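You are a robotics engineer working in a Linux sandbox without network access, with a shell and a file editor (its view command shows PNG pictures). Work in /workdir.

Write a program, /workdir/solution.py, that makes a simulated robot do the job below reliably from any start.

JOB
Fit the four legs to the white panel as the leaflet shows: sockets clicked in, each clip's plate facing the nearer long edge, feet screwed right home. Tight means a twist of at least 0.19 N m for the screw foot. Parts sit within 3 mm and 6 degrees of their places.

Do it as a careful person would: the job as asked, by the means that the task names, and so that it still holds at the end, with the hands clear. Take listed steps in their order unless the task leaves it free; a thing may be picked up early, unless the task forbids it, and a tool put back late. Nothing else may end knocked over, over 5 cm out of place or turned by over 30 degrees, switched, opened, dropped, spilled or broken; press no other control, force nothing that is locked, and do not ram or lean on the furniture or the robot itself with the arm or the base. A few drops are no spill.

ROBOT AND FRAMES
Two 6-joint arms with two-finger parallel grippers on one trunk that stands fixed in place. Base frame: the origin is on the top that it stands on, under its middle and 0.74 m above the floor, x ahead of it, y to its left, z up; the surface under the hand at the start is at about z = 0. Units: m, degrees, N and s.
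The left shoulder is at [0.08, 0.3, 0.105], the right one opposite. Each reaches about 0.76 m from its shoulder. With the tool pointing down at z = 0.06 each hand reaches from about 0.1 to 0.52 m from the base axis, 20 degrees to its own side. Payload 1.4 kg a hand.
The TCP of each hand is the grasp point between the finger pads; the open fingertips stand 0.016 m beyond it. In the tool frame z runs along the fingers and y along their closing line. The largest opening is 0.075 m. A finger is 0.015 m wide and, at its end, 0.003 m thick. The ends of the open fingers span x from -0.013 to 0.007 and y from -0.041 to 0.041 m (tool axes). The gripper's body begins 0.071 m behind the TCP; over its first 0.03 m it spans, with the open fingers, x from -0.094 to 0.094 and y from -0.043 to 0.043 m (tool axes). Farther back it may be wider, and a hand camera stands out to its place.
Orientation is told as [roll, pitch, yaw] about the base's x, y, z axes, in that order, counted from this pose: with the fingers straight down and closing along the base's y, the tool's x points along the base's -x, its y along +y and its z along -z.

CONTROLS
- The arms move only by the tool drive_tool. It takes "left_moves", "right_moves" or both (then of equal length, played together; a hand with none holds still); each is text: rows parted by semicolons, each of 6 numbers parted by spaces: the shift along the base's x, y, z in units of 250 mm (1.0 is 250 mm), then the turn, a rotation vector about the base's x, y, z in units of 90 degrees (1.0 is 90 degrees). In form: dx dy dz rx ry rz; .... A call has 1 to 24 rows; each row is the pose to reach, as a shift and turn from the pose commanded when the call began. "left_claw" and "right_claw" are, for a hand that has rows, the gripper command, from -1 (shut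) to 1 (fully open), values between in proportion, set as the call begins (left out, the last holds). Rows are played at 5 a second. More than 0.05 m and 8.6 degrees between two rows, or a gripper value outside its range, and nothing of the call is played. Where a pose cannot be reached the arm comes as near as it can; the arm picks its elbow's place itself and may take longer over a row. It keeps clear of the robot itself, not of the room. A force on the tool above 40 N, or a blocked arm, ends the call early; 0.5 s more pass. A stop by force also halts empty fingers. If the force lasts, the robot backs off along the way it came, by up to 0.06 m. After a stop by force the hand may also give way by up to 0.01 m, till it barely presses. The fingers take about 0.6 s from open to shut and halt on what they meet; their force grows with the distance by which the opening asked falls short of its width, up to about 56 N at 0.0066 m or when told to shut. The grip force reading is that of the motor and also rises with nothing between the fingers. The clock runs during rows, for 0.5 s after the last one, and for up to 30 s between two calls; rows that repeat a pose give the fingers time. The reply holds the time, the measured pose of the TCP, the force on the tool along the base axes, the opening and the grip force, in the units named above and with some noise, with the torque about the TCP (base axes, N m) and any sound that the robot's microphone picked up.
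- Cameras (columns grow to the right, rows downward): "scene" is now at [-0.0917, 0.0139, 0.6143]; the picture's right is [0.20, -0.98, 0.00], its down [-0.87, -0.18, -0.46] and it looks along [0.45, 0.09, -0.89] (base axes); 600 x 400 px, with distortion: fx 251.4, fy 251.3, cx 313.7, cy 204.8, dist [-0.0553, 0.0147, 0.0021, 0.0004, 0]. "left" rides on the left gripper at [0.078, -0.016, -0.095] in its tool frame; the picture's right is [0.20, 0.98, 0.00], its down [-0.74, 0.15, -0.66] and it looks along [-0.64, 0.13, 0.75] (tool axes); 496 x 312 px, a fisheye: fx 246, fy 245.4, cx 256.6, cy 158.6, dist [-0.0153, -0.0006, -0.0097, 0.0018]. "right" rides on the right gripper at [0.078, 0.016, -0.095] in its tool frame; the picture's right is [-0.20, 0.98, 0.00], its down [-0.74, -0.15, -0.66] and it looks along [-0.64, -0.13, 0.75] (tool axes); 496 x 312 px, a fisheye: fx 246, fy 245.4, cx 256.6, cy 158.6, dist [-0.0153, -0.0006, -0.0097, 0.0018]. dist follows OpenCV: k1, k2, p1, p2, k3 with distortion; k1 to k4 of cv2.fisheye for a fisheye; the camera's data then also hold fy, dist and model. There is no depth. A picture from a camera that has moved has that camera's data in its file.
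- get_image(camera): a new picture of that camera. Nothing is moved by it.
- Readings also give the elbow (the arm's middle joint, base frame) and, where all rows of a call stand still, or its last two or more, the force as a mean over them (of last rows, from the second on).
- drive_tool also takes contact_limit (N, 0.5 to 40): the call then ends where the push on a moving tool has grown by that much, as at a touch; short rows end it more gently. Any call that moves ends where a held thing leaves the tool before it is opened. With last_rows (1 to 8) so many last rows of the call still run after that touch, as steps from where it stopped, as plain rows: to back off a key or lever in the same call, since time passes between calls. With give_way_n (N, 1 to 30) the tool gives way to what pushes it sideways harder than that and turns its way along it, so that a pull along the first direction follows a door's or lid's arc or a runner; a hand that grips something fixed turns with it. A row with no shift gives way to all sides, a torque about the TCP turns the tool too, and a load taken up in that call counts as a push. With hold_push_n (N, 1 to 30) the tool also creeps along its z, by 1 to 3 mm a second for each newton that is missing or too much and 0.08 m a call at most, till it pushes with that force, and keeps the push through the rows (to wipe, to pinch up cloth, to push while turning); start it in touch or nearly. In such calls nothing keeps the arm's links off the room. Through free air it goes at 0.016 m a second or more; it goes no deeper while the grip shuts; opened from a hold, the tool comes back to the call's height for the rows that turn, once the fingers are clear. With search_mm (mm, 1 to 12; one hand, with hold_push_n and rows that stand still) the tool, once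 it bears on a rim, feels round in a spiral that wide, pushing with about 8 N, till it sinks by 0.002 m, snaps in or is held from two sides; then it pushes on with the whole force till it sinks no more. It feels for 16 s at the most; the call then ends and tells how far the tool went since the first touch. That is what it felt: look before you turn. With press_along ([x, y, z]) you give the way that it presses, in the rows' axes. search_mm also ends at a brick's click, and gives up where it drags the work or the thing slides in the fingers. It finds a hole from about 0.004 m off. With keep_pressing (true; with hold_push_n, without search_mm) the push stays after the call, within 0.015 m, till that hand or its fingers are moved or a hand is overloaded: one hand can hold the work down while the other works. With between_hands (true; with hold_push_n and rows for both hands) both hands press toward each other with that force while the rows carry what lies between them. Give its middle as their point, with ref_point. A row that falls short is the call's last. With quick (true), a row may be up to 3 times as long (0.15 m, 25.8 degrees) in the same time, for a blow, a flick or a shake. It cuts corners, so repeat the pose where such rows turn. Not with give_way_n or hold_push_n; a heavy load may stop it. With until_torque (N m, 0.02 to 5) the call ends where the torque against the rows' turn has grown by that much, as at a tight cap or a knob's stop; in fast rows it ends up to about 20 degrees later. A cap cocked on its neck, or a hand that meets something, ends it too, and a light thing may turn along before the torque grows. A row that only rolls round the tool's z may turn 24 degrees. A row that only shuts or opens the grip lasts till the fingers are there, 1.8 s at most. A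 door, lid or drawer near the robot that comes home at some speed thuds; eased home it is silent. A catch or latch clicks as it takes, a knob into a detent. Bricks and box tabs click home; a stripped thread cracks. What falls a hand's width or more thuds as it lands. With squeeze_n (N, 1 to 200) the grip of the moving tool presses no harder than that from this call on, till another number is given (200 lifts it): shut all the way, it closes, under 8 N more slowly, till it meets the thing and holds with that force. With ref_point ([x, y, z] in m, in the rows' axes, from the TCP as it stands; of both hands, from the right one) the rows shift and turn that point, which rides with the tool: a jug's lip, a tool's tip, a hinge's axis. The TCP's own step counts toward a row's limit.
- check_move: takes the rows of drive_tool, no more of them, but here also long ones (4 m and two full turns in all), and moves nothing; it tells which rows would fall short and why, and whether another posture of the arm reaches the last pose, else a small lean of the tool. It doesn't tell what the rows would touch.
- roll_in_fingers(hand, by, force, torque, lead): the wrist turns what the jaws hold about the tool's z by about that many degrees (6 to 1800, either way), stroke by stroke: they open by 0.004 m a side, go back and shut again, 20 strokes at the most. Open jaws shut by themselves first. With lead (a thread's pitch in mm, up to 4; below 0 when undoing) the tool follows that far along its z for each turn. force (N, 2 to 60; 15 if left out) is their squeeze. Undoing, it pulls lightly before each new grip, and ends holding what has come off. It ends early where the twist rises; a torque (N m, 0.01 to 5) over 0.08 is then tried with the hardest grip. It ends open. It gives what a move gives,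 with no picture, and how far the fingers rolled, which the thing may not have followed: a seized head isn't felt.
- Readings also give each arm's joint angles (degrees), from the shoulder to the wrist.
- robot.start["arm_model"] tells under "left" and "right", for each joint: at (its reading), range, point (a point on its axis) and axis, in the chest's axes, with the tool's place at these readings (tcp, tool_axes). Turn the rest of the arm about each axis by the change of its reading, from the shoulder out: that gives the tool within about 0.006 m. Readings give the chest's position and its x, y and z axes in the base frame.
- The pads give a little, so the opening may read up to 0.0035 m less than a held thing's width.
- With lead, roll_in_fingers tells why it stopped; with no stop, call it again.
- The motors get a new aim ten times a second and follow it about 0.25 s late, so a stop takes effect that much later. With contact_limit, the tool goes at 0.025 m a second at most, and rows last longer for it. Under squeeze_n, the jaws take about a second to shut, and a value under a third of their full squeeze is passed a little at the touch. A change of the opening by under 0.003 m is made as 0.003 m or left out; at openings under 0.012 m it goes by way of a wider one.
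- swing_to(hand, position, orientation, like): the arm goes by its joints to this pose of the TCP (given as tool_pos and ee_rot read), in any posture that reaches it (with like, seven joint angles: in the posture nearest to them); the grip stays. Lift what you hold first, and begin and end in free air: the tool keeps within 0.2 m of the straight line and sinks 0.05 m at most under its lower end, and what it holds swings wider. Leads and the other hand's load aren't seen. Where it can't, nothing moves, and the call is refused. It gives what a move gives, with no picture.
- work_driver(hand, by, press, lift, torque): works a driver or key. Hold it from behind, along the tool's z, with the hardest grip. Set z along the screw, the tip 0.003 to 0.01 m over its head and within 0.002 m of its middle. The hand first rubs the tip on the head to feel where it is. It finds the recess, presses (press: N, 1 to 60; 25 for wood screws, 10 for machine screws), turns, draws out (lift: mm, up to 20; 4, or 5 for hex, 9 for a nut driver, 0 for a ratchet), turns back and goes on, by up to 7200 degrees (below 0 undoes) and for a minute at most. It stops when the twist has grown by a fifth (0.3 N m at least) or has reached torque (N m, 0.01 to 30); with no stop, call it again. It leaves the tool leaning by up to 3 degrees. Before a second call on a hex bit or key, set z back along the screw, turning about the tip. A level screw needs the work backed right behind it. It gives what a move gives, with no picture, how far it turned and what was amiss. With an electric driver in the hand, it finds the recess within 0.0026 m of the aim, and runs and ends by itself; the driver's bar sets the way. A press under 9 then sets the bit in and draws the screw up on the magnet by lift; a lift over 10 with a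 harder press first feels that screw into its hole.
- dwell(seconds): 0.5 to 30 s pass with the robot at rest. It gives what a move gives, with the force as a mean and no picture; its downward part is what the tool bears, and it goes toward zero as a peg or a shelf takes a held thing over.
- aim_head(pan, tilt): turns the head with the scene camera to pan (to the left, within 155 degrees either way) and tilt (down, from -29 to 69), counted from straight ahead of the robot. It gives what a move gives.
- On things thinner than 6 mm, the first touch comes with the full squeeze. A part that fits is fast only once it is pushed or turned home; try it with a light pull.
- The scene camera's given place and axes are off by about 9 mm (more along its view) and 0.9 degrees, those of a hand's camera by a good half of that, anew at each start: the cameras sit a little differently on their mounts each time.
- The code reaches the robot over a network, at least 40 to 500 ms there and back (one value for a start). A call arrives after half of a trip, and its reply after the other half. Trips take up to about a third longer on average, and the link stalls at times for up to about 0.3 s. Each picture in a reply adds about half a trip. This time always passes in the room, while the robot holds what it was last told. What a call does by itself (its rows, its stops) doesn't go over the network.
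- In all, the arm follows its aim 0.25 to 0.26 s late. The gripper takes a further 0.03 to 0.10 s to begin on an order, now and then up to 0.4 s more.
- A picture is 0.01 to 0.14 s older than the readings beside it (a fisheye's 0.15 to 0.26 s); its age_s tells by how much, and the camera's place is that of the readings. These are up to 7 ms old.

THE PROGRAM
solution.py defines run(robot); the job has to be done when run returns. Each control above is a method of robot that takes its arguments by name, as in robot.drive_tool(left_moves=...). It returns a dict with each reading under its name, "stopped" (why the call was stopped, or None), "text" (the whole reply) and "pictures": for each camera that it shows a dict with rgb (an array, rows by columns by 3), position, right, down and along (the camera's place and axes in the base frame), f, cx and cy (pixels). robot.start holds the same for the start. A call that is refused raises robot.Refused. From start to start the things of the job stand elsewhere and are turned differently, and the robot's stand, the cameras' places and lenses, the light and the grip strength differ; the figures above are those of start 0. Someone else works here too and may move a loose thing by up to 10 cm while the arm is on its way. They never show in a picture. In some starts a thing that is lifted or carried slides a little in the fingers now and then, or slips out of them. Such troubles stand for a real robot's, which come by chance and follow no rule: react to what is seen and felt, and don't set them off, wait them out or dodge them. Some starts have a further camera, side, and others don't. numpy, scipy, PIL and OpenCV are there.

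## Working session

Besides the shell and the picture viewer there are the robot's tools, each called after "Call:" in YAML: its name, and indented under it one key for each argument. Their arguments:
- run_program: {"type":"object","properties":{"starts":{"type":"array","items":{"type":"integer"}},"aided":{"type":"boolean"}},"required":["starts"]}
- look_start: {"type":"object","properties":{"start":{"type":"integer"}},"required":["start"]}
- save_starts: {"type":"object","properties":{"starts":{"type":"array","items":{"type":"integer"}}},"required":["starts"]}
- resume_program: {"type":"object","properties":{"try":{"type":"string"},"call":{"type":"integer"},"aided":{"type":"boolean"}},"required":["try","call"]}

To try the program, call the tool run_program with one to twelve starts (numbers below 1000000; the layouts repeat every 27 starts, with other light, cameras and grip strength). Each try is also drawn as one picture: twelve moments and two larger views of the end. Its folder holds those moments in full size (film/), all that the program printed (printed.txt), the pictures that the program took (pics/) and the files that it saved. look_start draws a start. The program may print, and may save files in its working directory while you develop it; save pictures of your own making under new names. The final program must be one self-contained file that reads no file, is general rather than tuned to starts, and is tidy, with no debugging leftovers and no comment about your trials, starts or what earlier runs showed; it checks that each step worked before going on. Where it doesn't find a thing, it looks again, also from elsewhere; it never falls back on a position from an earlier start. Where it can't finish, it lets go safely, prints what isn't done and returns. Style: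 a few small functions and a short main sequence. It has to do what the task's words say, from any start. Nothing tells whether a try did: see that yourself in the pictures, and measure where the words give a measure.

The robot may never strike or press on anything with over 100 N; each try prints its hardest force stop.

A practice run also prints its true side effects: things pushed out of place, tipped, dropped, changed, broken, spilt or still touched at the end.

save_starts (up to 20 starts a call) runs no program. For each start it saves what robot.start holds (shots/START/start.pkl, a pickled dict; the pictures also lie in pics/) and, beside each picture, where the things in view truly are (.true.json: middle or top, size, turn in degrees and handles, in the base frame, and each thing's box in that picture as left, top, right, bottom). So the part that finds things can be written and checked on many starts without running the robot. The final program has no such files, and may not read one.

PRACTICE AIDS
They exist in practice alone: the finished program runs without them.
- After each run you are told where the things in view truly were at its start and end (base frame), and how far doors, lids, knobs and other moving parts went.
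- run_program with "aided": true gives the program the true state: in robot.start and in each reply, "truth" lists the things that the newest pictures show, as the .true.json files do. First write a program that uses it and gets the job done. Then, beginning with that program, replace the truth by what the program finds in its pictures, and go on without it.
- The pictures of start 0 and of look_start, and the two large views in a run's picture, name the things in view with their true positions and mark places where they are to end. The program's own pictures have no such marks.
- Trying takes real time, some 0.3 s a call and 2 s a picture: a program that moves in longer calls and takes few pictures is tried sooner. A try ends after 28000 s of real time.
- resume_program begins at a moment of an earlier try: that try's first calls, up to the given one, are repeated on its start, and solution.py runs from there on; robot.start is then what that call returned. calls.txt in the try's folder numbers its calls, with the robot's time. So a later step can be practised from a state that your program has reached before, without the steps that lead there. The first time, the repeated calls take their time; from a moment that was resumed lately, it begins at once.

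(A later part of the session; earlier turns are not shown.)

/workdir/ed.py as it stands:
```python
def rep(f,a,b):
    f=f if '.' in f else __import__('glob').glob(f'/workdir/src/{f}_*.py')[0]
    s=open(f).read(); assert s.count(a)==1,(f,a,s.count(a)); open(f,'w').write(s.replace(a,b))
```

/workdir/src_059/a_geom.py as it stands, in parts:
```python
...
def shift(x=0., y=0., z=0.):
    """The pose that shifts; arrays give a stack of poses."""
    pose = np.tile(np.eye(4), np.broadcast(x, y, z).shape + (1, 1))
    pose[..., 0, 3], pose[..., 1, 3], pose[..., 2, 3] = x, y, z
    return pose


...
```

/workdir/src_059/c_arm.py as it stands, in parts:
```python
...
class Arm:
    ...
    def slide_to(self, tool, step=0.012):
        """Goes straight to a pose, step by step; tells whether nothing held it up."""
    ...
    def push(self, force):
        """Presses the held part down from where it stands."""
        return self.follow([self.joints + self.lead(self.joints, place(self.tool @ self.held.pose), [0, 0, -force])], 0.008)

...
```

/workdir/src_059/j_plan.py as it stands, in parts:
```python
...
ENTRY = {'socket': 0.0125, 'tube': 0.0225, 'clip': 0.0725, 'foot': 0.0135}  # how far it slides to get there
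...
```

```bash
cd /workdir && cat src/i_bench.py src/j_plan.py src/k_carry.py
```

```text
# ---------------------------------------------------------------- what is known of the table

UNSEEN = [block(0.3, 0.1, 0.1, 1, 1), block(0.8, 0.1, 0.28, 0.33, 0.45)]  # room for things not yet looked at
NEAR_LOOK, FAR_LOOK, PARKED = np.array([[0, -20, 100, 84, 0, 90], [0, 0, 85, 70, 0, -90], [50, -20, 100, 80, 0, 0]])
SWEEPS = {'left': (range(-85, 141, 25), range(100, -51, -25)), 'right': (range(-70, 81, 25), range(50, -51, -25))}


def mirrored(arm, joints):
    """A posture of the left arm, for either arm."""
    return joints * [arm.sign, 1, 1, 1, arm.sign, arm.sign]


class Bench:
    """The arms and the things around them. While one arm works, the other is parked."""

    def __init__(self, robot):
        self.robot = robot
        self.arms = [Arm(robot, side) for side in SHOULDERS]
        self.panel, self.fixed, self.surveys = None, UNSEEN, 0
        self.loose, self.legs, self.finished = [], [{} for _ in HOLES], []
        self.vacated = {kind: [] for kind in KINDS}  # where parts stood upright before they were taken
        self.shunned = []  # the camera's places at grasps that went wrong
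        self.thread_left = [THREAD for _ in HOLES]  # degrees until each foot is down; None once it is tight

    def hole(self, leg):
        """The pose of a leg's hole, with x toward the nearer long edge."""
        return self.panel @ shift(*HOLES[leg]) @ turn(z=180 * (HOLES[leg, 0] < 0))

    def parts(self, but=None):
        return [part for parts in [self.loose, *map(dict.values, self.legs)] for part in parts if part is not but]

    def lacking(self, kind):
        return [leg for leg, parts in enumerate(self.legs) if kind not in parts]

    def blocks(self, arm, but=None):
        other_arm = block(0.1, -0.38 * arm.sign, 0.6, 0.05, 0.1, 0.08)
        return self.fixed + [other_arm] + [each for part in self.parts(but) for each in part.blocks()]

    def travel(self, arm, goal):
        load = None if arm.held is None else arm.held.balls()
        if not arm.follow(plan_way(arm, goal, self.blocks(arm) + [RACKS], load)):
            raise Failed('the %s arm was stopped on its way' % arm.side)

    def park(self, but=None):
        for arm in self.arms:
            if arm is not but and abs(arm.aim - mirrored(arm, PARKED)).max() > 1:
                self.travel(arm, mirrored(arm, PARKED))

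    def views_from(self, arm, postures):
        self.park(but=arm)
        arm.grip(OPEN)
        views = []
        for joints in postures:
            self.travel(arm, joints)
            views.append(arm.look())
        return views

    def calibrate(self):
        """Finds the panel and calibrates both arms on it."""
        for arm in self.arms:
            arm.follow([arm.joints + [0, -15, 15, -10, 0, 0]])
        self.park()
        random = np.random.default_rng(1)
        for pan, tilt in (15, 58), (0, 50), (35, 62), (15, 45):
            rough = find_panel(head_view(self.robot, pan, tilt))
            if rough is not None:
                views = {arm: self.views_from(arm, calibration_postures(arm, rough, self.blocks(arm), arm.look(), random))
                         for arm in self.arms}
                self.panel = calibrate(views, rough)
            if self.panel is not None:
                return
        raise Failed('the panel is not to be found')

    def survey(self):
        """Looks over the whole table for the loose parts, each time from other places."""
        views, aside = [], self.surveys * 10 % 25
        self.surveys += 1
        for arm in self.arms:
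            postures = np.array([mirrored(arm, look + [swing - aside, 0, 0, 0, 0, 0])
                                 for look, swings in zip((NEAR_LOOK, FAR_LOOK), SWEEPS[arm.side]) for swing in swings])
            views += self.views_from(arm, postures[clearance(arm, postures, self.blocks(arm)) > 0.02])
        SURVEYED(self, views)
        if self.fixed is UNSEEN:
            self.fixed = panel_blocks(self.panel) + find_leaflet(views, self.panel)
        self.loose = loose_parts(views, self.fixed, [kind for kind in KINDS for _ in self.lacking(kind)])
        DEBUG('survey', *['%s %s' % (part.kind, TRUE(part)) for part in self.loose], sep='\n   ')


# ---------------------------------------------------------------- choosing what to move

KINDS = ('socket', 'tube', 'clip', 'foot')
SEAT = {'socket': -0.0125, 'tube': 0.005, 'clip': 0.0275, 'foot': 0.0865}  # a part's lower end over the panel
ENTRY = {'socket': 0.0125, 'tube': 0.0225, 'clip': 0.0725, 'foot': 0.0135}  # how far it slides to get there
CLIP_LEAD = 7  # screwing the foot home turns the clip back by about so many degrees
OVER = 0.035
PUSH = 33
RING_WIDTH = 0.008  # of the fingers, when they are to fit into a clip's ring but not through its gap
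BETWEEN_ARMS = lattice([0.11, 0.13], np.arange(-0.14, 0.15, 0.02), [0])


def seat_of(bench, kind, leg):
    return bench.hole(leg) @ shift(z=SEAT[kind]) @ turn(z=CLIP_LEAD)


def seat_risks(bench, arm, kind, leg):
    return grasp_risks(arm, kind, seat_of(bench, kind, leg), bench.blocks(arm), ENTRY[kind] + OVER, 0, PUSH * DOWN * (kind == 'socket'))


def eye_before(arm, tool):
    return place(backed(tool, BACK) @ arm.mount)


def pick_risks(bench, arm, part):
    """The risk of each grasp of a loose part. The camera should see it, and not from where a grasp went wrong."""
    blocks, eyes = bench.blocks(arm, part), eye_before(arm, part.pose @ grasps(part.kind))
    sight = gaps(np.linspace(np.broadcast_to(part.middle, eyes.shape), eyes, 8)[1:], blocks).min(0)
    risk = grasp_risks(arm, part.kind, part.pose, blocks) + 3 * np.clip(1 - sight / 0.015, 0, 1)
    return risk + sum(4 * np.exp(-(norm(eyes - eye) / 0.05) ** 2) for eye in bench.shunned)


def room_at(places, blocks):
    """How far places on the table lie from what stands on it, up to 7 cm."""
    return gaps(places + [0, 0, 0.2], [[x, y, 1, *rest] for x, y, _, *rest in blocks]).clip(None, 0.07)


def free_spots(bench, kind):
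    """Poses at which a part can be set down to be grasped anew."""
    spots, blocks = [], bench.blocks(bench.arms[0])
    for places, most in (BETWEEN_ARMS, 3), (np.reshape(bench.vacated[kind], (-1, 3)), 6):
        for spot in places[np.argsort(abs(places[:, 1]) / 10 - room_at(places, blocks))]:
            if len(spots) < most and room_at(spot, blocks) > 0.04 and all(norm(spot - other) > 0.05 for other in spots):
                spots.append(spot)
    return [shift(*spot) @ turn(z=yaw) for spot in spots for yaw in (range(0, 360, 30) if kind == 'clip' else [0])]


def next_move(bench, kind):
    """The safest way to get a part to a leg that lacks it: the arm, the part, the risks of putting it down,
    and either the leg or a spot where it has to be set down on the way. None where there is no way."""
    parts = [part for part in bench.loose if part.kind == kind]
    picks = {(arm, part): pick_risks(bench, arm, part) for arm in bench.arms for part in parts}
    seats = [(arm, leg, seat_risks(bench, arm, kind, leg)) for arm in bench.arms for leg in bench.lacking(kind)]
    moves = [(paired(kind, picks[arm, part], put).min(), arm, part, put, leg, None) for arm, leg, put in seats for part in parts]
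    if all(move[0] > 5 for move in moves):
        for spot in free_spots(bench, kind):
            there = {arm: grasp_risks(arm, kind, spot, bench.blocks(arm)) for arm in bench.arms}
            onward = 3 + min(paired(kind, there[arm], put).min() for arm, _, put in seats)
            moves += [(paired(kind, pick, there[arm]).min() + onward, arm, part, there[arm], None, spot)
                      for (arm, part), pick in picks.items()]
    risk, *move = min(moves, key=lambda move: move[0], default=[np.inf])
    if risk < np.inf: DEBUG('move', kind, 'leg', move[3], 'risk', risk, move[0].side, move[1].middle, 'direct' if move[4] is None else place(move[4]))  # DEBUG
    return move if risk < np.inf else None


def best_drag(bench, clip):
    """The arm, the fingers' pose in the ring and the slide that best bring a clip to where it can be grasped."""
    in_ring = grasps('clip')[abs(LEANS - 5) <= 15].reshape(-1, 4, 4)
    tools, drags = clip.pose @ in_ring, []
    blocks = {arm: bench.blocks(arm, clip) for arm in bench.arms}
    for slide in circle(0.04, count=12):
        room = room_at(place(clip.pose) + [slide / 2, slide], blocks[bench.arms[0]] + STANDS)
        after = min(grasp_risks(arm, 'clip', shift(*slide) @ clip.pose, blocks[arm]).min() for arm in bench.arms)
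        for arm in bench.arms * int(room.min() > 0.022):
            way = [tools, backed(tools, BACK), shift(*slide) @ tools, shift(*slide + [0, 0, LIFT]) @ tools]
            risk = risks(arm, way, blocks[arm], RING_WIDTH) + min(after, 15) - room.sum() / 0.005
            drags.append((risk.min(), arm, in_ring[risk.argmin()], slide))
    risk, *drag = min(drags, key=lambda drag: drag[0], default=[np.inf])
    if risk == np.inf:
        raise Failed('a clip is out of reach')
    DEBUG('drag', risk, drag[0].side, drag[2], drag[0].readings_for(clip.pose @ drag[1]).round())
    return drag


# ---------------------------------------------------------------- picking up and putting down

def best_grasp(bench, arm, part, put, stay):
    """The tool's pose for a grasp that also suits putting the part down; stay favours the hand's present turn."""
    tools = (part.pose @ grasps(part.kind)).reshape(-1, 4, 4)
    risk = paired(part.kind, pick_risks(bench, arm, part), put).ravel()
    risk += stay * norm(turn_between(arm.tool, tools))
    if risk.min() == np.inf:
        raise Failed('a %s cannot be grasped' % part.kind)
    DEBUG('  grasp lean', LEANS[risk.argmin() // len(SPINS)], 'risk', risk.min(), arm.readings_for(tools[risk.argmin()]).round())
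    return tools[risk.argmin()]


@contextlib.contextmanager
def trying_grasp(bench, arm, tool):
    """A grasp at which something goes wrong is shunned from then on."""
    bench.shunned.append(eye_before(arm, tool))
    yield
    bench.shunned.pop()


def find_again(views, part, last_seen):
    """A part's pose in close views. It is taken to lie as surveyed unless they clearly show otherwise."""
    kind = part.kind
    pose, score = refine(views, kind, part.pose, [0.002] * 3 + loose_turns(kind, part.pose), (3, 2))
    pose, score = best([(pose, score + 0.07), find_part(views, kind, part.middle), find_part(views, kind, last_seen, 0.005)])
    DEBUG('  look', score, TRUE(Part(kind, pose), True))
    if score < LEAST_SCORE[kind]:
        KEEP('lost', views, part)
        raise Failed('a %s is no longer where it was' % kind)
    return pose


def home_in(bench, arm, part, put):
    """Nears a part in stages, finding it anew at each; gives the tool's pose for the grasp."""
    tool, surveyed, views = best_grasp(bench, arm, part, put, 0), copy.copy(part), []
    for back in BACK, 0.04, 0.03:
        with trying_grasp(bench, arm, tool):
            bench.travel(arm, arm.readings_for(backed(tool, back)))
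            views.append(arm.look())
            for other in bench.parts(but=part):
                other.hide_in(views[-1])
            part.pose = find_again(views, surveyed, part.middle)
        tool = best_grasp(bench, arm, part, put, 0.05 * len(views))
    KEEP('pick', views, part)
    return tool


def holds(arm, kind):
    return abs(arm.width - GRIP_WIDTH[kind]) < 0.004


def squared(pose):
    """A part's pose in the tool's frame, once the pads have brought its axis midway between them."""
    pose = turn(*np.degrees(np.cross(pose[:3, 2], pose[:3, 2] * [1, 0, 1]))) @ pose
    return shift(y=-pose[1, 3]) @ pose


def close_on(bench, arm, kind, tool):
    """Slides the open fingers round a part and shuts them. A rack that they meet is remembered."""
    if not (arm.slide_to(backed(tool, 0.03)) and arm.slide_to(tool, 0.01)):
        x, y, z = min(apply(arm.tool, finger_balls(arm.width)[:, :3]), key=lambda point: point[2])
        if abs(z - RACK_TOP) < 0.007:
            bench.fixed.append(block(x, y, RACK_TOP, radius=0.008))
        DEBUG('  met', x, y, z, arm.force)
        raise Failed('the fingers met something at a %s' % kind)
    arm.settle(tool, 0.001)
    before = MM(place(arm.tool) - place(tool))  # DEBUG
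    arm.grip(0, 25 if kind == 'clip' else 200)
    DEBUG('  shut', before, MM(place(arm.tool) - place(tool)), MM(arm.width))
    if not holds(arm, kind):
        raise Failed('the fingers missed a %s' % kind)


def pick(bench, arm, part, put):
    bench.park(but=arm)
    arm.grip(opening(part.kind))
    tool = home_in(bench, arm, part, put)
    with trying_grasp(bench, arm, tool):
        close_on(bench, arm, part.kind, tool)
    bench.loose.remove(part)
    if part.pose[2, 2] > np.cos(np.radians(4)):
        bench.vacated[part.kind].append(place(part.pose))
    arm.held = Part(part.kind, squared(inv(arm.tool) @ part.pose), part.pose)
    arm.slide_to(shift(z=LIFT) @ arm.tool, 0.016)
    look_at_load(arm)


def find_load(view, tool, held):
    """The pose of a held part, which may have slid or swung between the pads."""
    kind, steps = held.kind, np.linspace(-0.008, 0.008, 17)
    slides, guesses = lattice(steps, [0], steps) @ tool[:3, :3].T, []
    for swing in range(-9, 10, 3):
        pose = tool @ shift(z=0.008) @ turn(y=swing) @ shift(z=-0.008) @ held.pose
        scores = contrast([view], kind, pose, slides, 1) - 0.02 * (norm(slides) / 0.005) ** 2 - 0.01 * (swing / 5) ** 2
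        guesses.append((scores.max(), shift(*slides[scores.argmax()]) @ pose))
    poses = [tool @ held.pose] + [pose for _, pose in sorted(guesses, key=lambda guess: -guess[0])[:3]]
    kept, *moved = (refine([view], kind, pose, [0.002] * 3 + [2, 2, 2 * (kind == 'clip')], (2, 2, 1.5)) for pose in poses)
    DEBUG('  fits', kept[1], best(moved)[1])
    return (best(moved) if best(moved)[1] > kept[1] + 0.06 else kept)[0]


def look_at_load(arm):
    """Finds how the held part sits in the fingers; gives the view with that part ruled out."""
    kind = arm.held.kind
    view = arm.look(whole=kind == 'clip')
    if not holds(arm, kind):
        raise Failed('a %s slipped from the fingers' % kind)
    view.mingled = [kind]
    pose = find_load(view, arm.tool, arm.held)
    DEBUG('  load', MM(place(inv(view.tool) @ pose) - place(arm.held.pose)), turn_between(arm.held.pose, inv(view.tool) @ pose).round(1), MM(arm.width), TRUE(Part(kind, pose), True))
    KEEP('load', [view], Part(kind, view.tool @ arm.held.pose))
    arm.held.pose = inv(arm.tool) @ pose
    arm.hide_in(view)
    Part(kind, pose).hide_in(view)
    return view


def carry_over(bench, arm, targets, height, force=NO_FORCE):
    """Carries the held part to a height over the handiest of some poses; gives that pose, spun as suits the arm."""
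    kind = arm.held.kind
    poses = np.concatenate([target @ turn(z=SPINS[:1] if kind == 'clip' else SPINS) for target in targets])
    tools = poses @ inv(arm.held.pose)
    risk = risks(arm, [tools, shift(z=height) @ tools], bench.blocks(arm), opening(kind), force, slack=2)
    goal = arm.readings_for(shift(z=height) @ tools[risk.argmin()])
    DEBUG('  carry risk', risk.min(), goal.round())
    if risk.min() == np.inf:
        raise Failed('a %s cannot be put down as it is held' % kind)
    bench.travel(arm, goal)
    return poses[risk.argmin()]


def let_go(arm, lift):
    """Opens the fingers and lifts the hand; gives the part as it was left."""
    arm.push(0)
    part = Part(arm.held.kind, arm.tool @ arm.held.pose)
    arm.grip(opening(part.kind))
    arm.held, tool = None, arm.tool
    arm.slide_to(shift(z=0.012) @ tool, 0.007)
    arm.slide_to(shift(z=lift) @ tool, 0.02)
    return part


def set_down(bench, arm, spots):
    spot = carry_over(bench, arm, spots, LIFT)
    look_at_load(arm)
    tool = spot @ inv(arm.held.pose)
    if arm.slide_to(shift(z=0.008) @ tool):
        arm.slide_to(shift(z=-0.004) @ tool, 0.003)
    DEBUG('  down', MM(place(arm.tool) - place(tool)), arm.force)
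    if place(arm.tool)[2] - place(tool)[2] > 0.012:
        bench.fixed.append(block(*place(spot)[:2], RACK_TOP, radius=0.008))
        raise Failed('a %s cannot be set down' % arm.held.kind)
    bench.loose.append(let_go(arm, LIFT))


def drag_free(bench, clip):
    """Draws a clip that lies too near something away from it, with the fingertips in its ring."""
    arm, in_ring, slide = best_drag(bench, clip)
    bench.park(but=arm)
    arm.grip(RING_WIDTH)
    bench.travel(arm, arm.readings_for(backed(clip.pose @ in_ring, BACK)))
    tool = find_again([arm.look()], clip, clip.middle) @ in_ring
    if arm.slide_to(backed(tool, 0.03)) and arm.slide_to(tool, 0.006) and not arm.slide_to(shift(*slide) @ tool, 0.008):
        bench.fixed.append(block(*(place(arm.tool) + slide)[:2], RACK_TOP, radius=0.008))
    DEBUG('  dragged', MM(place(arm.tool) - place(tool)), arm.force)
    arm.slide_to(shift(*-slide / 8 + [0, 0, LIFT]) @ arm.tool)
```

```bash
cd /workdir && cat src/l_fit.py src/m_screw.py src/y_main.py src/z_debug.py
```

```text
# ---------------------------------------------------------------- fitting a part

UNDER = {'tube': 'socket', 'clip': 'tube', 'foot': 'tube'}
CAPTURE = {'socket': 0.0012, 'tube': 0.0013, 'clip': 0.0007, 'foot': 0.0016}  # how far off a part still goes in
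SPOTS = lattice(*[np.linspace(-0.009, 0.009, 61)] * 2, [0])


def find_fitted(views, parts, kind, freedom, moves=(np.eye(4),)):
    """Refines the pose of one of a leg's parts from some moves of it, with the parts that hide it ruled out."""
    views = [copy.copy(view) for view in views]
    for view in views:
        view.free, view.mingled = view.free.copy(), ['clip']
        for other in parts.values():
            if other.kind != kind and (other.kind, kind) not in (('socket', 'clip'), ('tube', 'foot')):
                other.hide_in(view, 0.025 * (kind == 'clip' and other.kind == 'tube'))
    return best(refine(views, kind, parts[kind].pose @ move, freedom) for move in moves)


def mouth_shift(bench, view, kind, leg):
    """How far from its expected place the view shows what the part goes into."""
    if kind == 'socket':
        expected, mouth = bench.panel, HOLES[leg]
        pose, score = refine([view], 'panel', expected, [0.002] * 3 + [0.4] * 3)
    else:
        expected, mouth = bench.hole(leg) @ shift(z=SEAT[UNDER[kind]]), [0, 0, HEIGHT[UNDER[kind]]]
        pose, score = find_fitted([view], bench.legs[leg], UNDER[kind], [0.0015] * 3 + [0.5 if kind == 'tube' else 1.5] * 2 + [0])
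        DEBUG('  under', TRUE(Part(UNDER[kind], pose), True))
    DEBUG('  mouth', score, MM((apply(pose, [mouth]) - apply(expected, [mouth]))[0]))
    return (apply(pose, [mouth]) - apply(expected, [mouth]))[0] * (score > 0.25)


def held_end(arm):
    return place(arm.tool @ arm.held.pose)


def click_in(arm, mouth):
    """Presses the socket down harder and harder, unless it stands on the rim; tells whether it clicked home."""
    clicks = arm.clicks
    for force in 10, 18, 24, 30, PUSH, PUSH + 3:
        pushed = arm.push(force)
        DEBUG('    push', force, MM(held_end(arm) - mouth), arm.force)
        if arm.clicks > clicks or not pushed or force > 10 and held_end(arm)[2] > mouth[2] - 0.002:
            break
    arm.push(force / 2)
    arm.push(3)
    return arm.clicks > clicks


def hop(arm, mouth, hover):
    """Lowers the held part from just above a mouth; tells whether it went in."""
    tool = mouth @ inv(arm.held.pose)
    arm.slide_to(shift(z=hover) @ tool, 0.008)
    arm.settle(shift(z=hover) @ tool, 0.0006, 3)
    if arm.held.kind != 'socket':
        return arm.slide_to(shift(z=-0.01) @ tool, 0.003)
    arm.slide_to(shift(z=-0.005) @ tool, 0.003)
    return click_in(arm, place(mouth))


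def feel_in(bench, arm, leg, seat):
    """Gets the held part past the mouth. Where it lands on the rim, it is tried at the spot that is then the
    likeliest, with a new look now and then. Gives the seat as it was felt."""
    kind, untried = arm.held.kind, np.ones(len(SPOTS))
    mouth = shift(z=ENTRY[kind]) @ seat
    for _ in range(8):
        seen, hover = mouth_shift(bench, look_at_load(arm), kind, leg), 0.005
        for _ in range(4):
            odds = untried / (1 + (norm((SPOTS - seen)[:, :2]) / 0.002) ** 2) ** 2
            spot = SPOTS[ndimage.gaussian_filter(odds.reshape(61, 61), 2.5).argmax()] + seen * [0, 0, 1]
            went, landed = hop(arm, shift(*spot) @ mouth, hover), held_end(arm) - place(mouth)
            DEBUG('   hop', MM(spot)[:2], went, MM(landed), arm.force)
            if went:
                return shift(*landed[:2], seen[2]) @ seat
            for tried, weight in (landed, 0.9), (spot, 0.4):
                untried *= 1 - weight * np.exp(-(norm((SPOTS - tried)[:, :2]) / CAPTURE[kind]) ** 4)
            hover = np.clip(landed[2] - seen[2] + 0.0035, 0.002, 0.012)
            arm.push(0)
        arm.slide_to(shift(z=0.012) @ arm.tool, 0.008)
        arm.slide_to(shift(z=OVER) @ mouth @ inv(arm.held.pose))
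        untried **= 0.75
    raise Failed('a %s does not go into its place' % kind)


def lower(arm, tool):
    """Slides the held part down to its seat, easing off where it binds; gives the distance that is left."""
    for _ in range(3):
        if arm.slide_to(shift(z=0.003) @ tool, 0.008):
            arm.slide_to(shift(z=-0.003) @ tool, 0.003)
            break
        DEBUG('  binds', MM(place(arm.tool) - place(tool)), arm.force)
        arm.push(0)
        tool = shift(*(place(arm.tool) - place(tool))[:2]) @ tool
    DEBUG('  seated', MM(place(arm.tool) - place(tool)), arm.force)
    return place(arm.tool)[2] - place(tool)[2]


def fit(bench, arm, leg):
    """Puts the held part onto a leg, and checks that it stays there."""
    kind = arm.held.kind
    seat = carry_over(bench, arm, [seat_of(bench, kind, leg)], ENTRY[kind] + OVER, PUSH * DOWN * (kind == 'socket'))
    tool = feel_in(bench, arm, leg, seat) @ inv(arm.held.pose)
    short = 0 if kind == 'socket' else lower(arm, tool)
    if short > (0.05 if kind == 'clip' else 0.005):  # a clip that is let go slides down the rest of its tube
        raise Failed('a %s sticks on the way to its place' % kind)
    let_go(arm, ENTRY[kind] + OVER - short)
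    parts = dict(bench.legs[leg], **{kind: Part(kind, seat)})
    if kind != 'clip':  # a clip shows better from the side, when its foot is screwed in
        view = arm.look()
        pose, score = find_fitted([view], parts, kind, [0.0015] * 3 + [1, 1, 0], shift(*lattice(*[[-0.004, 0, 0.004]] * 2).T))
        DEBUG('  fitted', score, MM(place(pose) - place(seat)), turn_between(seat, pose).round(1), TRUE(Part(kind, pose), True))
        KEEP('fitted%d' % leg, [view], parts[kind])
        if score < 0.38:
            raise Failed('a %s has not stayed in its place' % kind)
    bench.legs[leg] = parts


def add_part(bench, kind):
    """Gets a part to a leg, setting it down on the way where one grasp will not do."""
    for _ in range(3):
        move = next_move(bench, kind)
        if move is None:
            break
        arm, part, put, leg, spot = move
        pick(bench, arm, part, put)
        if spot is None:
            return fit(bench, arm, leg)
        set_down(bench, arm, [spot])
    clips = [part for part in bench.loose if part.kind == kind == 'clip']
    if clips:
        drag_free(bench, clips[bench.surveys % len(clips)])
    raise Failed('no %s can be got to its place' % kind)


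# ---------------------------------------------------------------- screwing a foot home

HOME = 0.0775  # the lower end of a foot that is home, over the panel
THREAD = 1150  # degrees that run a foot down, with some to spare
TIGHT = 0.19 + 0.04  # as the wrist feels it, with its own friction
WAYS = 0, -30, 30, -60, 60, -90, 90  # to wedge a tube, counted from the clip's plate


class Twister:
    """A hand at a leg's foot. The tube stands loose in its socket, and only friction keeps it from turning along:
    pressing down is enough to run the foot in, and for the last twist the tube is also tipped and wedged over, best
    toward the clip's plate. Tipped away from the plate, it takes the clip along."""

    def __init__(self, bench, leg):
        self.hole, self.parts = bench.hole(leg), bench.legs[leg]
        self.angle = self.give = self.tilt = self.way = self.wedge = 0
        self.arm, self.half, self.wedging_way, self.grasp, self.above = self.choose_grasp(bench)

    def choose_grasp(self, bench):
        """The arm, half of its stroke, the way to wedge the tube, the grasp and the pose from which it is reached."""
        def risks_over(half, tilt=0, way=0, lift=0, force=NO_FORCE):
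            risk = grasp_risks(arm, 'foot', self.foot(0, tilt, way), blocks, lift, 0, (self.hole @ turn(z=way))[:3, :3] @ force)
            return [ndimage.maximum_filter1d(risk, 2 * k + 1, mode='wrap') for k in half]

        entry = np.searchsorted(LEANS, np.maximum(LEANS, 15))  # an upright hand cannot rise far near the shoulder
        choices = []
        for arm in bench.arms:
            blocks = bench.blocks(arm, self.parts['foot'])
            always = np.maximum(risks_over([0], lift=0.035)[0][entry], *risks_over([2], 6, 180, force=10 * DOWN))
            turning = risks_over(range(7), force=18 * DOWN)
            for way in WAYS:
                wedging, = risks_over([2], 6, way, force=[9.5, 0, -36])
                for half in 3, 4, 5, 6:
                    risk = np.max([always, wedging, turning[half]], 0) + 24 / half + abs(way) / 30
                    choices.append((risk.min(), arm, 10 * half, way, *np.unravel_index(risk.argmin(), risk.shape)))
        risk, arm, half, way, lean, spin = min(choices, key=lambda choice: choice[0])
        if risk == np.inf:
            raise Failed('a foot cannot be turned')
        DEBUG('screw', 'risk', risk - 240 / half, arm.side, 'half', half, 'way', way, 'lean', LEANS[lean], arm.readings_for(self.foot(0) @ grasps('foot')[lean, spin]).round())
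        return arm, half, way, grasps('foot')[lean, spin], shift(z=0.035) @ self.foot(0) @ grasps('foot')[entry[lean], spin]

    def foot(self, angles, tilt=0, way=0):
        """The foot's pose, with the tube tipped over its lower edge some way round from the nearer long edge."""
        edge = turn(z=way) @ shift(0.016, 0, SEAT['tube'])
        return self.hole @ edge @ turn(y=tilt) @ inv(edge) @ shift(z=HOME - 0.0015) @ turn(z=angles)

    def go(self, end, push=0, step=0.04):
        """Turns the hand about the leg, pressing on the foot."""
        feet = self.foot(np.linspace(self.angle, end, 2 + int(abs(end - self.angle) / 10))[1:], self.tilt, self.way)
        joints, caps, self.angle = self.arm.readings_for(feet @ self.grasp), place(feet @ shift(z=0.031)), end
        push = min(push, 1 / strain(self.arm.lead(joints, caps, DOWN)).max())
        force, moment = [[self.wedge, 0, -push], [0, 0.02 * self.wedge, 0]] @ (self.hole @ turn(z=self.way))[:3, :3].T
        if not self.arm.follow(joints + self.give + self.arm.lead(joints, caps, force, moment), step):
            raise Failed('the hand was stopped while it turned a foot')

    def twist(self):
        """The twist that the hand feels about the foot."""
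        cap = place(self.arm.tool @ inv(self.grasp) @ shift(z=0.031))
        return (self.arm.torque + np.cross(place(self.arm.tool) - cap, self.arm.force))[2]

    def take(self, angle, push):
        """Grips the foot with the hand turned by an angle, and presses on it."""
        self.go(angle)
        self.arm.settle(self.foot(angle) @ self.grasp, 0.0015, 2)
        self.arm.grip(0)
        if not holds(self.arm, 'foot'):
            raise Failed('the fingers missed a foot')
        self.go(angle, push, 0.015)

    def tip(self, push, tilt, way, wedge=0):
        self.give = self.arm.joints - self.arm.readings_for(self.foot(self.angle) @ self.grasp)
        self.tilt, self.way, self.wedge = tilt, way, wedge
        self.go(self.angle, push, 0.005)

    def release(self):
        """Lets go; a leg that was tipped is first pressed straight into the panel again."""
        if self.tilt:
            self.tilt = self.wedge = 0
            self.go(self.angle, PUSH, 0.01)
            DEBUG('   pressed', self.arm.force)
        self.give = 0
        self.go(self.angle, 2, 0.015)
        self.arm.grip(opening('foot'))

    def run_down(self):
        """One stroke; gives the degrees that the foot went."""
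        self.take(self.half, 18)
        self.go(-self.half, 18)
        DEBUG('   stroke', self.twist(), self.arm.force, MM(place(self.arm.tool) - place(self.foot(self.angle) @ self.grasp)))
        self.release()
        return 2 * self.half - 7

    def tighten(self):
        """One stroke against the thread's end, in long steps, as the tube would creep along with short ones.
        Gives the twist that the foot stood."""
        push, twists = PUSH, []
        self.take(22, 26)
        before = LEG(self, True)  # DEBUG
        self.tip(push, 6, self.wedging_way, 9.5)
        for angle in 20, 17, 4, -9, -22:
            push = np.clip(push + 0.6 * (PUSH - norm(self.arm.force)), 25, 42)
            self.go(angle, push)
            twists.append(self.twist())
        DEBUG('   tighten', before[-3:], push, (self.arm.aim - self.arm.joints).round(1), np.mean(twists[-3:]), np.round(twists, 2), self.arm.force, MM(place(self.arm.tool) - place(self.foot(self.angle, 6, self.way) @ self.grasp)), LEG(self, True))
        self.release()
        return np.mean(twists[-3:])

    def find_clip(self):
        """Looks from both sides how far the clip's plate faces askew."""
        views = []
        for angle in sorted([-self.half, self.half], key=lambda angle: abs(angle - self.angle)):
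            self.go(angle)
            views.append(self.arm.look())
        pose, score = find_fitted(views, self.parts, 'clip', [0.0015] * 3 + [1, 1, 6], turn(z=range(-24, 13, 6)))
        if score < 0.36:
            pose, score = find_fitted(views, self.parts, 'clip', [0.0015] * 3 + [1, 1, 6], turn(z=range(-177, 180, 6)))
        DEBUG('  clip', score, yaw_of(inv(self.hole) @ pose), MM(place(pose) - place(self.parts['clip'].pose)), LEG(self))
        KEEP('clip', views, Part('clip', pose))
        if score < 0.25:
            raise Failed('a clip is not to be seen on its leg')
        return yaw_of(inv(self.hole) @ pose)

    def straighten_clip(self):
        """Turns the clip toward the edge, tipping the tube farther while it does not follow; gives what is left."""
        askew, tilt = self.find_clip(), 5.5
        for _ in range(8):
            if abs(askew) < 2.5:
                break
            before, start = askew, np.clip(askew / 2, -20, 20)
            self.take(start, 8.5)
            self.tip(10, tilt, askew + 180)
            self.go(-start, 10)
            DEBUG('   turn', start, tilt, self.twist(), self.arm.force, LEG(self, True))
            self.release()
            askew = self.find_clip()
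            tilt = min(tilt + 0.4 * ((before - askew) / start < 0.8), 7.1)
        return askew


def screw_home(bench, leg):
    """Runs a foot down, tightens it, and turns the clip to face the edge."""
    hand = Twister(bench, leg)
    arm = hand.arm
    bench.park(but=arm)
    arm.grip(opening('foot'))
    bench.travel(arm, arm.readings_for(hand.above))
    if not arm.slide_to(hand.foot(0) @ hand.grasp):
        raise Failed('the fingers met something at a foot')
    twists = []
    while bench.thread_left[leg] is not None:
        if len(twists) == 6:
            raise Failed('a foot does not come tight')
        while bench.thread_left[leg] > 0:
            bench.thread_left[leg] -= hand.run_down()
        twists.append(hand.tighten())
        bench.thread_left[leg] = None if sum(twist > TIGHT for twist in twists) == 2 else 200 * (twists[-1] < 0.1)
    hand.parts['foot'].pose = hand.hole @ shift(z=HOME)
    askew = hand.straighten_clip()
    hand.go(0)
    arm.slide_to(hand.above)
    if abs(askew) > 4.5:
        raise Failed('a clip stays askew')
    bench.finished.append(leg)


# ---------------------------------------------------------------- the job

TRIES = 9


def free_hands(bench):
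    """After a mishap: lifts the hands, and sets down what they hold."""
    for arm in bench.arms:
        if arm.held and holds(arm, arm.held.kind):
            arm.push(0)
            kind, ends = arm.held.kind, held_end(arm) - apply(bench.panel, HOLES)
            on_leg = norm(ends[:, :2]).min() < 0.03
            arm.slide_to(shift(z=max(SEAT[kind] + ENTRY[kind] + OVER - ends[0, 2], 0) if on_leg else 0.01) @ arm.tool)
            set_down(bench, arm, free_spots(bench, kind) + [arm.held.origin])
        elif abs(arm.aim - mirrored(arm, PARKED)).max() > 1:
            arm.follow([arm.joints], 0.01)
            arm.grip(min(arm.width + 0.018, OPEN) if arm.width < 0.048 else OPEN)
            arm.held = None
            arm.slide_to(shift(z=0.03) @ arm.tool)


def attempt(bench, step, *what):
    """Does a step; where it goes wrong, the table is looked over and it is begun anew."""
    for tries in range(TRIES):
        try:
            if tries or bench.fixed is UNSEEN:
                free_hands(bench)
                bench.survey()
                CHECK(bench)
            return step(bench, *what)
        except (Failed, bench.robot.Refused) as trouble:
            DEBUG('FAILED', trouble)
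            if tries == TRIES - 1:
                raise


def build_legs(bench):
    for kind in KINDS:
        while bench.lacking(kind):
            attempt(bench, add_part, kind)
            CHECK(bench)
            for leg, parts in enumerate(bench.legs):
                if 'foot' in parts and leg not in bench.finished:
                    attempt(bench, screw_home, leg)
                    CHECK(bench)


def give_up(bench, trouble):
    print('Not finished: %s.' % trouble)
    for leg, parts in enumerate(bench.legs):
        if leg not in bench.finished:
            print('Leg %d lacks:' % (leg + 1), ', '.join([kind for kind in KINDS if kind not in parts] + ['screwing home']))
    with contextlib.suppress(Failed, bench.robot.Refused):
        free_hands(bench)
        bench.park()


def run(robot):
    robot = Spy(robot)  # DEBUG
    bench = Bench(robot)
    try:
        bench.calibrate()
        build_legs(bench)
        bench.park()
        print('All four legs are fitted.')
    except (Failed, robot.Refused) as trouble:
        give_up(bench, trouble)


import pickle, time
np.set_printoptions(precision=4, suppress=True, linewidth=200)
_LOG = []; SPY = []
KIND = {'leg socket': 'socket', 'leg tube': 'tube', 'plinth clip': 'clip', 'screw foot': 'foot'}
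def DEBUG(*a, sep=' '):
    if not _LOG: _LOG.append(open('log.txt', 'w'))
    _LOG[0].write(('%d ' % SPY[0].calls if SPY else '') + sep.join(('%.4g' % x if isinstance(x, (float, np.floating)) else str(x)) for x in a) + '\n'); _LOG[0].flush()
def DUMP(name, thing):
    pickle.dump(thing, open(name + '.pkl', 'wb'))
def slim(v): return dict(v.__dict__, rgb=None, free=None)
class Spy:
    """counts calls and keeps the newest truth"""
    def __init__(s, robot): s.r = robot; s.start = robot.start; s.Refused = robot.Refused; s.truth = []; s.last = []; s.calls = 0; s.pics = 0; s.note(robot.start); SPY[:] = [s]
    def note(s, r):
        for t in r.get('truth') or []:
            s.truth = [u for u in s.truth if not (u['name'] == t['name'] and norm(np.subtract(u['centre'], t['centre'])) < 0.03)] + [t]
        s.last = r.get('truth') or s.last
    def __getattr__(s, k):
        def f(**a):
            if s.calls > 3600: raise RuntimeError('too many calls')
            s.calls += 1; r = getattr(s.r, k)(**a); s.note(r)
            heard = [l for l in r['text'].split('\n') if l.startswith('heard')]
            heard += [l[:150] for l in r['text'].split('\n') if 'out of reach' in l]
            if r['stopped'] or heard: DEBUG('!!', k, r['stopped'] or '', *heard)
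            return r
        return f
_TR = []
def TRACE(arm, rows):
    if not _TR: _TR.append(open('trace.txt', 'w'))
    _TR[0].write(' '.join('%.4f' % v for v in [SPY[0].calls, arm.sign, rows, bool(arm.reply['stopped']), arm.width, *arm.aim, *arm.joints, *arm.force, *arm.torque, *place(arm.tool)]) + '\n'); _TR[0].flush()
def MM(x): return np.round(np.asarray(x) * 1000, 1)
def TRUE(part, newest=False):
    c = place(part.pose @ shift(0.0065 * (part.kind == 'clip'), 0, HEIGHT[part.kind] / 2)); tilt = np.degrees(np.arccos(min(1, part.pose[2, 2])))
    out = '%s tilt %.0f' % (c.round(3), tilt) + (' yaw %.1f' % yaw_of(part.pose) if part.kind == 'clip' else '')
    ts = [t for t in (SPY[0].last if newest else SPY[0].truth) if t['name'] in KIND and (not newest or KIND[t['name']] == part.kind)] if SPY else []
    if not ts: return out
    t = min(ts, key=lambda t: norm(t['centre'] - c) + 0.03 * (KIND[t['name']] != part.kind))
    return out + ' | %s off %s tilt %d yaw %d' % (KIND[t['name']] if KIND[t['name']] != part.kind else 'ok', MM(c - t['centre']).round().astype(int), t['tilt'], (t['yaw'] + (90 if part.kind == 'clip' else 180)) % 360 - 180 + (0 if part.kind != 'clip' else 0) if part.kind != 'clip' else (t['yaw'] + 90) % 360 - 180)
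def state_of(bench):
    return dict({k: v for k, v in bench.__dict__.items() if k not in ('robot', 'arms', 'loose', 'legs')}, loose=[(p.kind, p.pose) for p in bench.loose], legs=[{k: p.pose for k, p in leg.items()} for leg in bench.legs],
                arms=[{k: v for k, v in a.__dict__.items() if k not in ('robot', 'reply', 'held')} for a in bench.arms], calls=SPY[0].calls if SPY else 0)
def SURVEYED(bench, views): DUMP('survey_%d' % SPY[0].calls, dict(state_of(bench), views=[slim(v) for v in views], truth=SPY[0].truth))
def CHECK(bench):
    bench.arms[0].drive([bench.arms[0].aim]); DEBUG('CHECKPOINT'); DUMP('state_%d' % SPY[0].calls, state_of(bench))
SHOTS = []
def KEEP(tag, views, part):
    SHOTS.append(dict(tag=tag, call=SPY[0].calls, views=[slim(v) for v in views], kind=part.kind, pose=part.pose, truth=SPY[0].last)); DUMP('shot_%d_%s' % (SPY[0].calls, tag), SHOTS.pop())
def restore(bench, st):
    bench.__dict__.update({k: v for k, v in st.items() if k not in ('arms', 'loose', 'legs', 'calls', 'views', 'truth')})
    bench.loose = [Part(*p) for p in st['loose']]; bench.legs = [{k: Part(k, p) for k, p in leg.items()} for leg in st['legs']]
    for a, d in zip(bench.arms, st['arms']): a.__dict__.update(d)
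    if SPY: SPY[0].calls = st['calls']
    return bench
def LEG(hand, snap=False):
    if snap and SPY[0].last: SPY[0].get_image(camera=hand.arm.side)
    out = {}
    for t in SPY[0].last:
        if t['name'] in KIND and norm((t['centre'] - place(hand.hole))[:2]) < 0.03: out[KIND[t['name']]] = t
    s = ' '.join('%s %.0f/%d' % (k[0], (t['yaw'] + 270 * (k == 'clip') - yaw_of(hand.hole) * (k == 'clip') + 180) % 360 - 180, t['tilt']) for k, t in sorted(out.items()))
    if 'foot' in out and 'tube' in out: s += ' z %.3f rel %d' % (out['foot']['centre'][2], (out['foot']['yaw'] - out['tube']['yaw']) % 360)
    return s
```

```bash
cd /workdir && cat xs.py x30.py x29.py; cat ed.py; cat sm.sh lg.sh; cat t67.py; cat runs/061*/log.txt | head -60
```

```text
def resumed(robot, run, state, anchor=True):
    import os
    here = os.getcwd().split('_start')[-1].split('_')[0]
    spy = Spy(robot); spy.start = dict(spy.start, pictures=pickle.load(open('/workdir/shots/0/start.pkl', 'rb'))['pictures'])
    bench = restore(Bench(spy), pickle.load(open('/workdir/runs/%s_start%s/state_%d.pkl' % (run, here, state), 'rb')))
    if int(run) <= 38:
        import glob
        D = pickle.load(open(sorted(glob.glob('/workdir/runs/%s_start%s/survey_*.pkl' % (run, here)))[0], 'rb'))
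        for arm in bench.arms:
            V = [d for d in D['views'] if (d['on_tool'][1, 3] < 0) == (arm.side == 'left')]
            Rs = [(given_pose(d['lens']) @ inv(d['on_tool']))[:3, :3] for d in V]
            x = np.linalg.lstsq(np.vstack([np.c_[R, np.eye(3)] for R in Rs]), np.concatenate([R @ place(d['on_tool']) for R, d in zip(Rs, V)]), rcond=None)[0]
            M = V[0]['on_tool'].copy(); M[:3, 3] = x[:3]
            arm.mount = M @ arm.mount; arm.base = shift(*x[3:]) @ arm.base
    for arm in bench.arms:
        r = arm.read(SPY[0].start)
        if anchor and abs(arm.joints - arm.aim).max() > 2:
            arm.anchor()
    return bench
def guarded(f):
    def run(robot):
        import traceback
        try: f(robot)
        except Exception as e: DEBUG('CRASH', traceback.format_exc()[-900:]); print('CRASH', repr(e))
    return run
def resumed_at(robot, run, call, leg=None):
    """state in the middle of a step: last checkpoint, held part from the last load shot, aims from the trace"""
    import os, glob
    d = '/workdir/runs/%s_start%s/' % (run, os.getcwd().split('_start')[-1].split('_')[0])
    last = lambda pat, k: max((n, f) for f in glob.glob(d + pat) for n in [int(f.split('/')[-1].split('_')[1].split('.')[0])] if n <= call)
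    bench = resumed(robot, run, last('state_*.pkl', 1)[0], False); SPY[0].calls = call
    T = np.loadtxt(d + 'trace.txt'); T = T[T[:, 0] <= call]
    for arm in bench.arms: arm.aim = T[T[:, 1] == arm.sign][-1, 5:11]
    arm = bench.arms[int(T[-1, 1] < 0)]
    D = pickle.load(open(last('shot_*_load.pkl', 1)[1], 'rb')); v = D['views'][0]
    view = View(v['lens'], v['pose']); view.mingled = [D['kind']]
    held = Part(D['kind'], inv(v['tool']) @ D['pose'])
    arm.held = Part(D['kind'], inv(v['tool']) @ find_load(view, v['tool'], held), shift(0.12, 0, 0))
    return bench, arm
def AT(arm, bench, leg):
    SPY[0].get_image(camera=arm.side); out = ''
    for t in SPY[0].last:
        if t['name'] in KIND and norm((t['centre'] - place(bench.hole(leg)))[:2]) < 0.04: out += ' %s %s/%d' % (KIND[t['name']][0], MM(t['centre']).astype(int), t['tilt'])
    return out
@guarded
def run(robot):
    import os
    here = int(os.getcwd().split('_start')[-1].split('_')[0])
    bench, arm = resumed_at(robot, '059', {411: 1089, 408: 785}[here]); leg = 3
    def log(tag): DEBUG(tag, MM(held_end(arm) - place(seat_of(bench, 'clip', leg))), arm.force, AT(arm, bench, leg))
    log('begin')
    arm.push(0); log('eased')
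    t = arm.tool
    arm.slide_to(shift(z=0.005) @ t, 0.003); log('lifted')
    arm.slide_to(shift(z=0.011) @ t, 0.003); log('lifted')
    for d in (0.005, 0), (-0.005, 0), (0, 0.005), (0, -0.005), (0, 0):
        arm.slide_to(shift(*d, 0.011) @ t); log('aside')
    arm.slide_to(shift(z=-0.003) @ t, 0.003); log('down')
    for f in 5, 10, 15, 20, 25:
        arm.push(f); log('push %d' % f)
def stroke(hand, a, b, push, per, tilt=6, wedge=9.5):
    arm = hand.arm
    hand.take(a, 26); hand.tip(push, tilt, hand.wedging_way, wedge)
    hand.go(a - 3, push)
    before = LEG(hand, True)
    feet = hand.foot(np.linspace(hand.angle, b, 1 + int(np.ceil(abs(b - hand.angle) / per)))[1:], hand.tilt, hand.way)
    joints, caps, hand.angle = arm.readings_for(feet @ hand.grasp), place(feet @ shift(z=0.031)), b
    force, moment = [[hand.wedge, 0, -push], [0, 0.02 * hand.wedge, 0]] @ (hand.hole @ turn(z=hand.way))[:3, :3].T
    aims = joints + hand.give + arm.lead(joints, caps, force, moment)
    ok = arm.drive(aims, **({'quick': True} if per > 8 else {}))
    DEBUG('stroke per', per, ok, hand.twist(), arm.force, before, '->', LEG(hand, True))
    hand.release()
    DEBUG('     after', LEG(hand, True))

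@guarded
def run(robot):
    import os
    here = int(os.getcwd().split('_start')[-1].split('_')[0])
    bench = resumed(robot, '055', {371: 929, 375: 881, 374: 971, 358: 1121}[here])
    leg = [leg for leg, parts in enumerate(bench.legs) if 'foot' in parts and leg not in bench.finished][0]
    hand = Twister(bench, leg); arm = hand.arm
    bench.park(but=arm); arm.grip(opening('foot')); bench.travel(arm, arm.readings_for(hand.above)); arm.slide_to(hand.foot(0) @ hand.grasp)
    arm.look()
    for k in range(11):
        hand.run_down(); DEBUG(LEG(hand, True))
    for per in 2, 2, 7, 7, 14, 14, 22, 22:
        stroke(hand, 25, -22, 37, per)
def rep(f,a,b):
    f=f if '.' in f else __import__('glob').glob(f'/workdir/src/{f}_*.py')[0]
    s=open(f).read(); assert s.count(a)==1,(f,a,s.count(a)); open(f,'w').write(s.replace(a,b))
#!/bin/bash
# compact summary of a run
for d in runs/$1_start*; do echo "== ${d#*start}: $(awk '/ move /{printf "%s%s%s", (n?":"n" ":" "), substr($3,1,1), ($5=="None"?">":$5); n=0} / hop /{n++} /screw risk/{printf "%s S", (n?":"n:""); n=0} /FAILED/{$2=""; printf " [%s]", $0} /!!/&&!/heard/{printf " !%s", $1} /!!.*pop/{printf " POP%s", $1} /!!.*thud/{printf " THUD%s", $1} /!!.*crack/{printf " CRACK%s", $1}' $d/log.txt | cut -c1-900)"; done
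#!/bin/bash
# lg.sh run_start from to
awk -v a=$2 -v b=$3 '/^[0-9]/{c=$1} c>=a&&c<=b' runs/$1/log.txt | grep -v "${4:-^   \| site \| grasp lean}" | cut -c1-${5:-170}
from t60 import *
import glob, sys
from multiprocessing import Pool
def bench_of(f):
    D=pickle.load(open(f,'rb')); b=Bench(R0); m=[a.mount for a in b.arms]; restore(b,D)
    if 'given_mount' not in D['arms'][0]:
        for a,M in zip(b.arms,m): a.mount=M
    return b
def trial(args):
    f,kind,seed=args; b=bench_of(f); rng=np.random.default_rng(seed)
    keep=[p for p in b.loose if p.kind==kind]; keep=keep[seed%len(keep)]
    for k in KINDS[:KINDS.index(kind)+1]:
        for leg in range(4):
            if k!=kind or leg!=seed//4%4: b.legs[leg][k]=Part(k,seat_of(b,k,leg))
        b.loose=[p for p in b.loose if p.kind!=k]
    for _ in range(100):
        c=keep.middle+circle(rng.uniform(.05,.1),count=360)[rng.integers(360)]; c[2]={'foot':.019,'tube':.016}[kind]
        p=Part(kind,shift(*c)@turn(*circle(TIPPED[kind],count=360)[rng.integers(360)])@shift(z=-HEIGHT[kind]/2))
        if gaps(p.balls()[:,:3]*[1,1,0]+[0,0,.015],b.blocks(b.arms[0])[:len(b.fixed)]+[e for q in b.parts() for e in q.blocks()]+STANDS).min()>0.0149 and gaps(c*[1,1,0]+[0,0,.04],STANDS)>0.025: break
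    b.loose.append(p); log=[]; S.DEBUG=lambda *a,**k: log.append(a)
    try: m=next_move(b,kind); return log[0][5],m[4] is None,c
    except Failed: return np.inf,False,c
if __name__=='__main__':
    fs=[sorted(glob.glob(d+'/state_*.pkl'),key=lambda p:int(p.split('_')[-1][:-4]))[0] for d in sorted(glob.glob('runs/038_start*')) if '296' not in d]
    for kind in sys.argv[1:]:
        R=Pool(2).map(trial,[(f,kind,9*s+i) for i,f in enumerate(fs) for s in range(7)])
        r=np.array([x[0] for x in R]); print(kind,'n',len(r),'inf',np.isinf(r).sum(),'direct',sum(x[1] for x in R),np.percentile(r[np.isfinite(r)],[25,50,75,90]).round(1) if np.isfinite(r).any() else '')
        print([x[2][:2].round(2).tolist() for x in R if x[0]==np.inf][:20])
785   fits 0.6724 0.7145
786 begin [ 1.6  0.4 71.4] [-0.6  0.5  8.3]  t [265 350  70]/0 c [260 350 125]/1 s [265 350  26]/0
788 eased [ 1.6  0.4 71.4] [ 0.4 -0.1  0.7]  t [265 350  70]/0 c [260 350 125]/1 s [265 350  26]/0
791 lifted [ 1.8  0.5 77.5] [ 0.3  0.2 -2. ]  t [265 350  76]/1 c [260 350 131]/1 s [265 350  26]/0
794 lifted [ 1.7  0.5 82.7] [-1.8  0.1 -1. ]  t [265 350  81]/1 c [260 350 136]/1 s [265 350  26]/0
796 aside [ 5.8  1.  82.9] [-1.1  0.7 -1.9]  t [267 350  81]/3 c [265 350 136]/1 s [265 350  26]/0
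798 aside [-1.8 -0.7 83. ] [-0.7  0.1 -0.9]  t [265 350  71]/0 c [256 348 137]/1 s [265 350  26]/0
800 aside [ 0.2  4.7 81.1] [-0.9 -0.4 -0.9]  t [265 350  71]/0 c [259 354 135]/1 s [265 350  26]/0
802 aside [ 1.9 -3.2 81.9] [0.9 0.4 0.2]  t [265 350  71]/0 c [261 346 136]/1 s [265 350  26]/0
804 aside [ 1.5 -1.  83.3] [1.1 0.2 1.7]  t [265 350  71]/0 c [260 348 137]/1 s [265 350  26]/0
810 down [ 1.7  0.1 73.5] [-1.2 -0.9  6.4]  t [265 350  71]/0 c [260 349 127]/2 s [265 350  26]/0
812 push 5 [-0.1 -0.4 73.2] [ 0.2 -1.   5.4]  t [264 350  71]/1 c [259 348 127]/1 s [265 350  26]/0
814 push 10 [-1.3 -0.7 73. ] [-0.1 -0.1  9.4]  t [264 350  71]/2 c [257 349 127]/1 s [265 350  26]/0
816 push 15 [-2.7  0.2 72.2] [ 1.3  1.3 13. ]  t [263 351  71]/3 c [257 350 127]/2 s [265 350  26]/0
818 push 20 [-3.3  0.5 69.6] [ 1.6  0.1 17.2]  t [263 351  71]/3 c [257 350 126]/5 s [265 350  26]/0
820 push 25 [-7.7 -1.5 45.3] [5.8 0.7 3.8]  t [262 349  71]/4 c [254 348 101]/5 s [265 350  26]/1
```

```bash
cd /workdir && python - <<'E'
from ed import rep
rep('l','''        return arm.slide_to(shift(z=-0.01) @ tool, 0.003)
''','''        return arm.slide_to(shift(z=-min(ENTRY[arm.held.kind] - 0.0035, 0.016)) @ tool, 0.003)
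''')
rep('l','''def feel_in(bench''','''def lift_off(arm):
    """Lifts the held part a little and shakes it, so that a tube on which it has jammed drops back into its socket."""
    arm.push(0)
    tool = shift(z=0.012) @ arm.tool
    for x, y in (0, 0), (0.007, 0), (-0.007, 0), (0, 0.007), (0, -0.007), (0, 0):
        arm.slide_to(shift(x, y) @ tool, 0.015)


def feel_in(bench''')
rep('l','''            hover = np.clip(landed[2] - seen[2] + 0.0035, 0.002, 0.012)
            arm.push(0)
        arm.slide_to(shift(z=0.012) @ arm.tool, 0.008)
''','''            if landed[2] < seen[2] - 0.006:
                break
            hover = np.clip(landed[2] - seen[2] + 0.0035, 0.002, 0.012)
            arm.push(0)
        lift_off(arm)
''')
rep('l','''    if short > (0.05 if kind == 'clip' else 0.005):  # a clip that is let go slides down the rest of its tube
''','''    if short > 0.005 and kind != 'clip':  # a clip that is let go slides down the rest of its tube
        lift_off(arm)
''')
rep('m','TIGHT = 0.19 + 0.04','TIGHT = 0.19 + 0.03')
E
grep -c "" /dev/null; for r in 044 048 055 059 038; do grep -H "slipped\|thud" runs/${r}_start*/log.txt | cut -c1-150; done; ls runs | sed 's/_start.*//' | uniq -c | awk '$1>5' | tr '\n' ' '
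```

```text
0
runs/044_start302/log.txt:429 FAILED a tube slipped from the fingers
runs/048_start347/log.txt:1256 !! drive_tool  heard: thud
      6 032      10 038      12 044      12 048      12 055      12 059 
```

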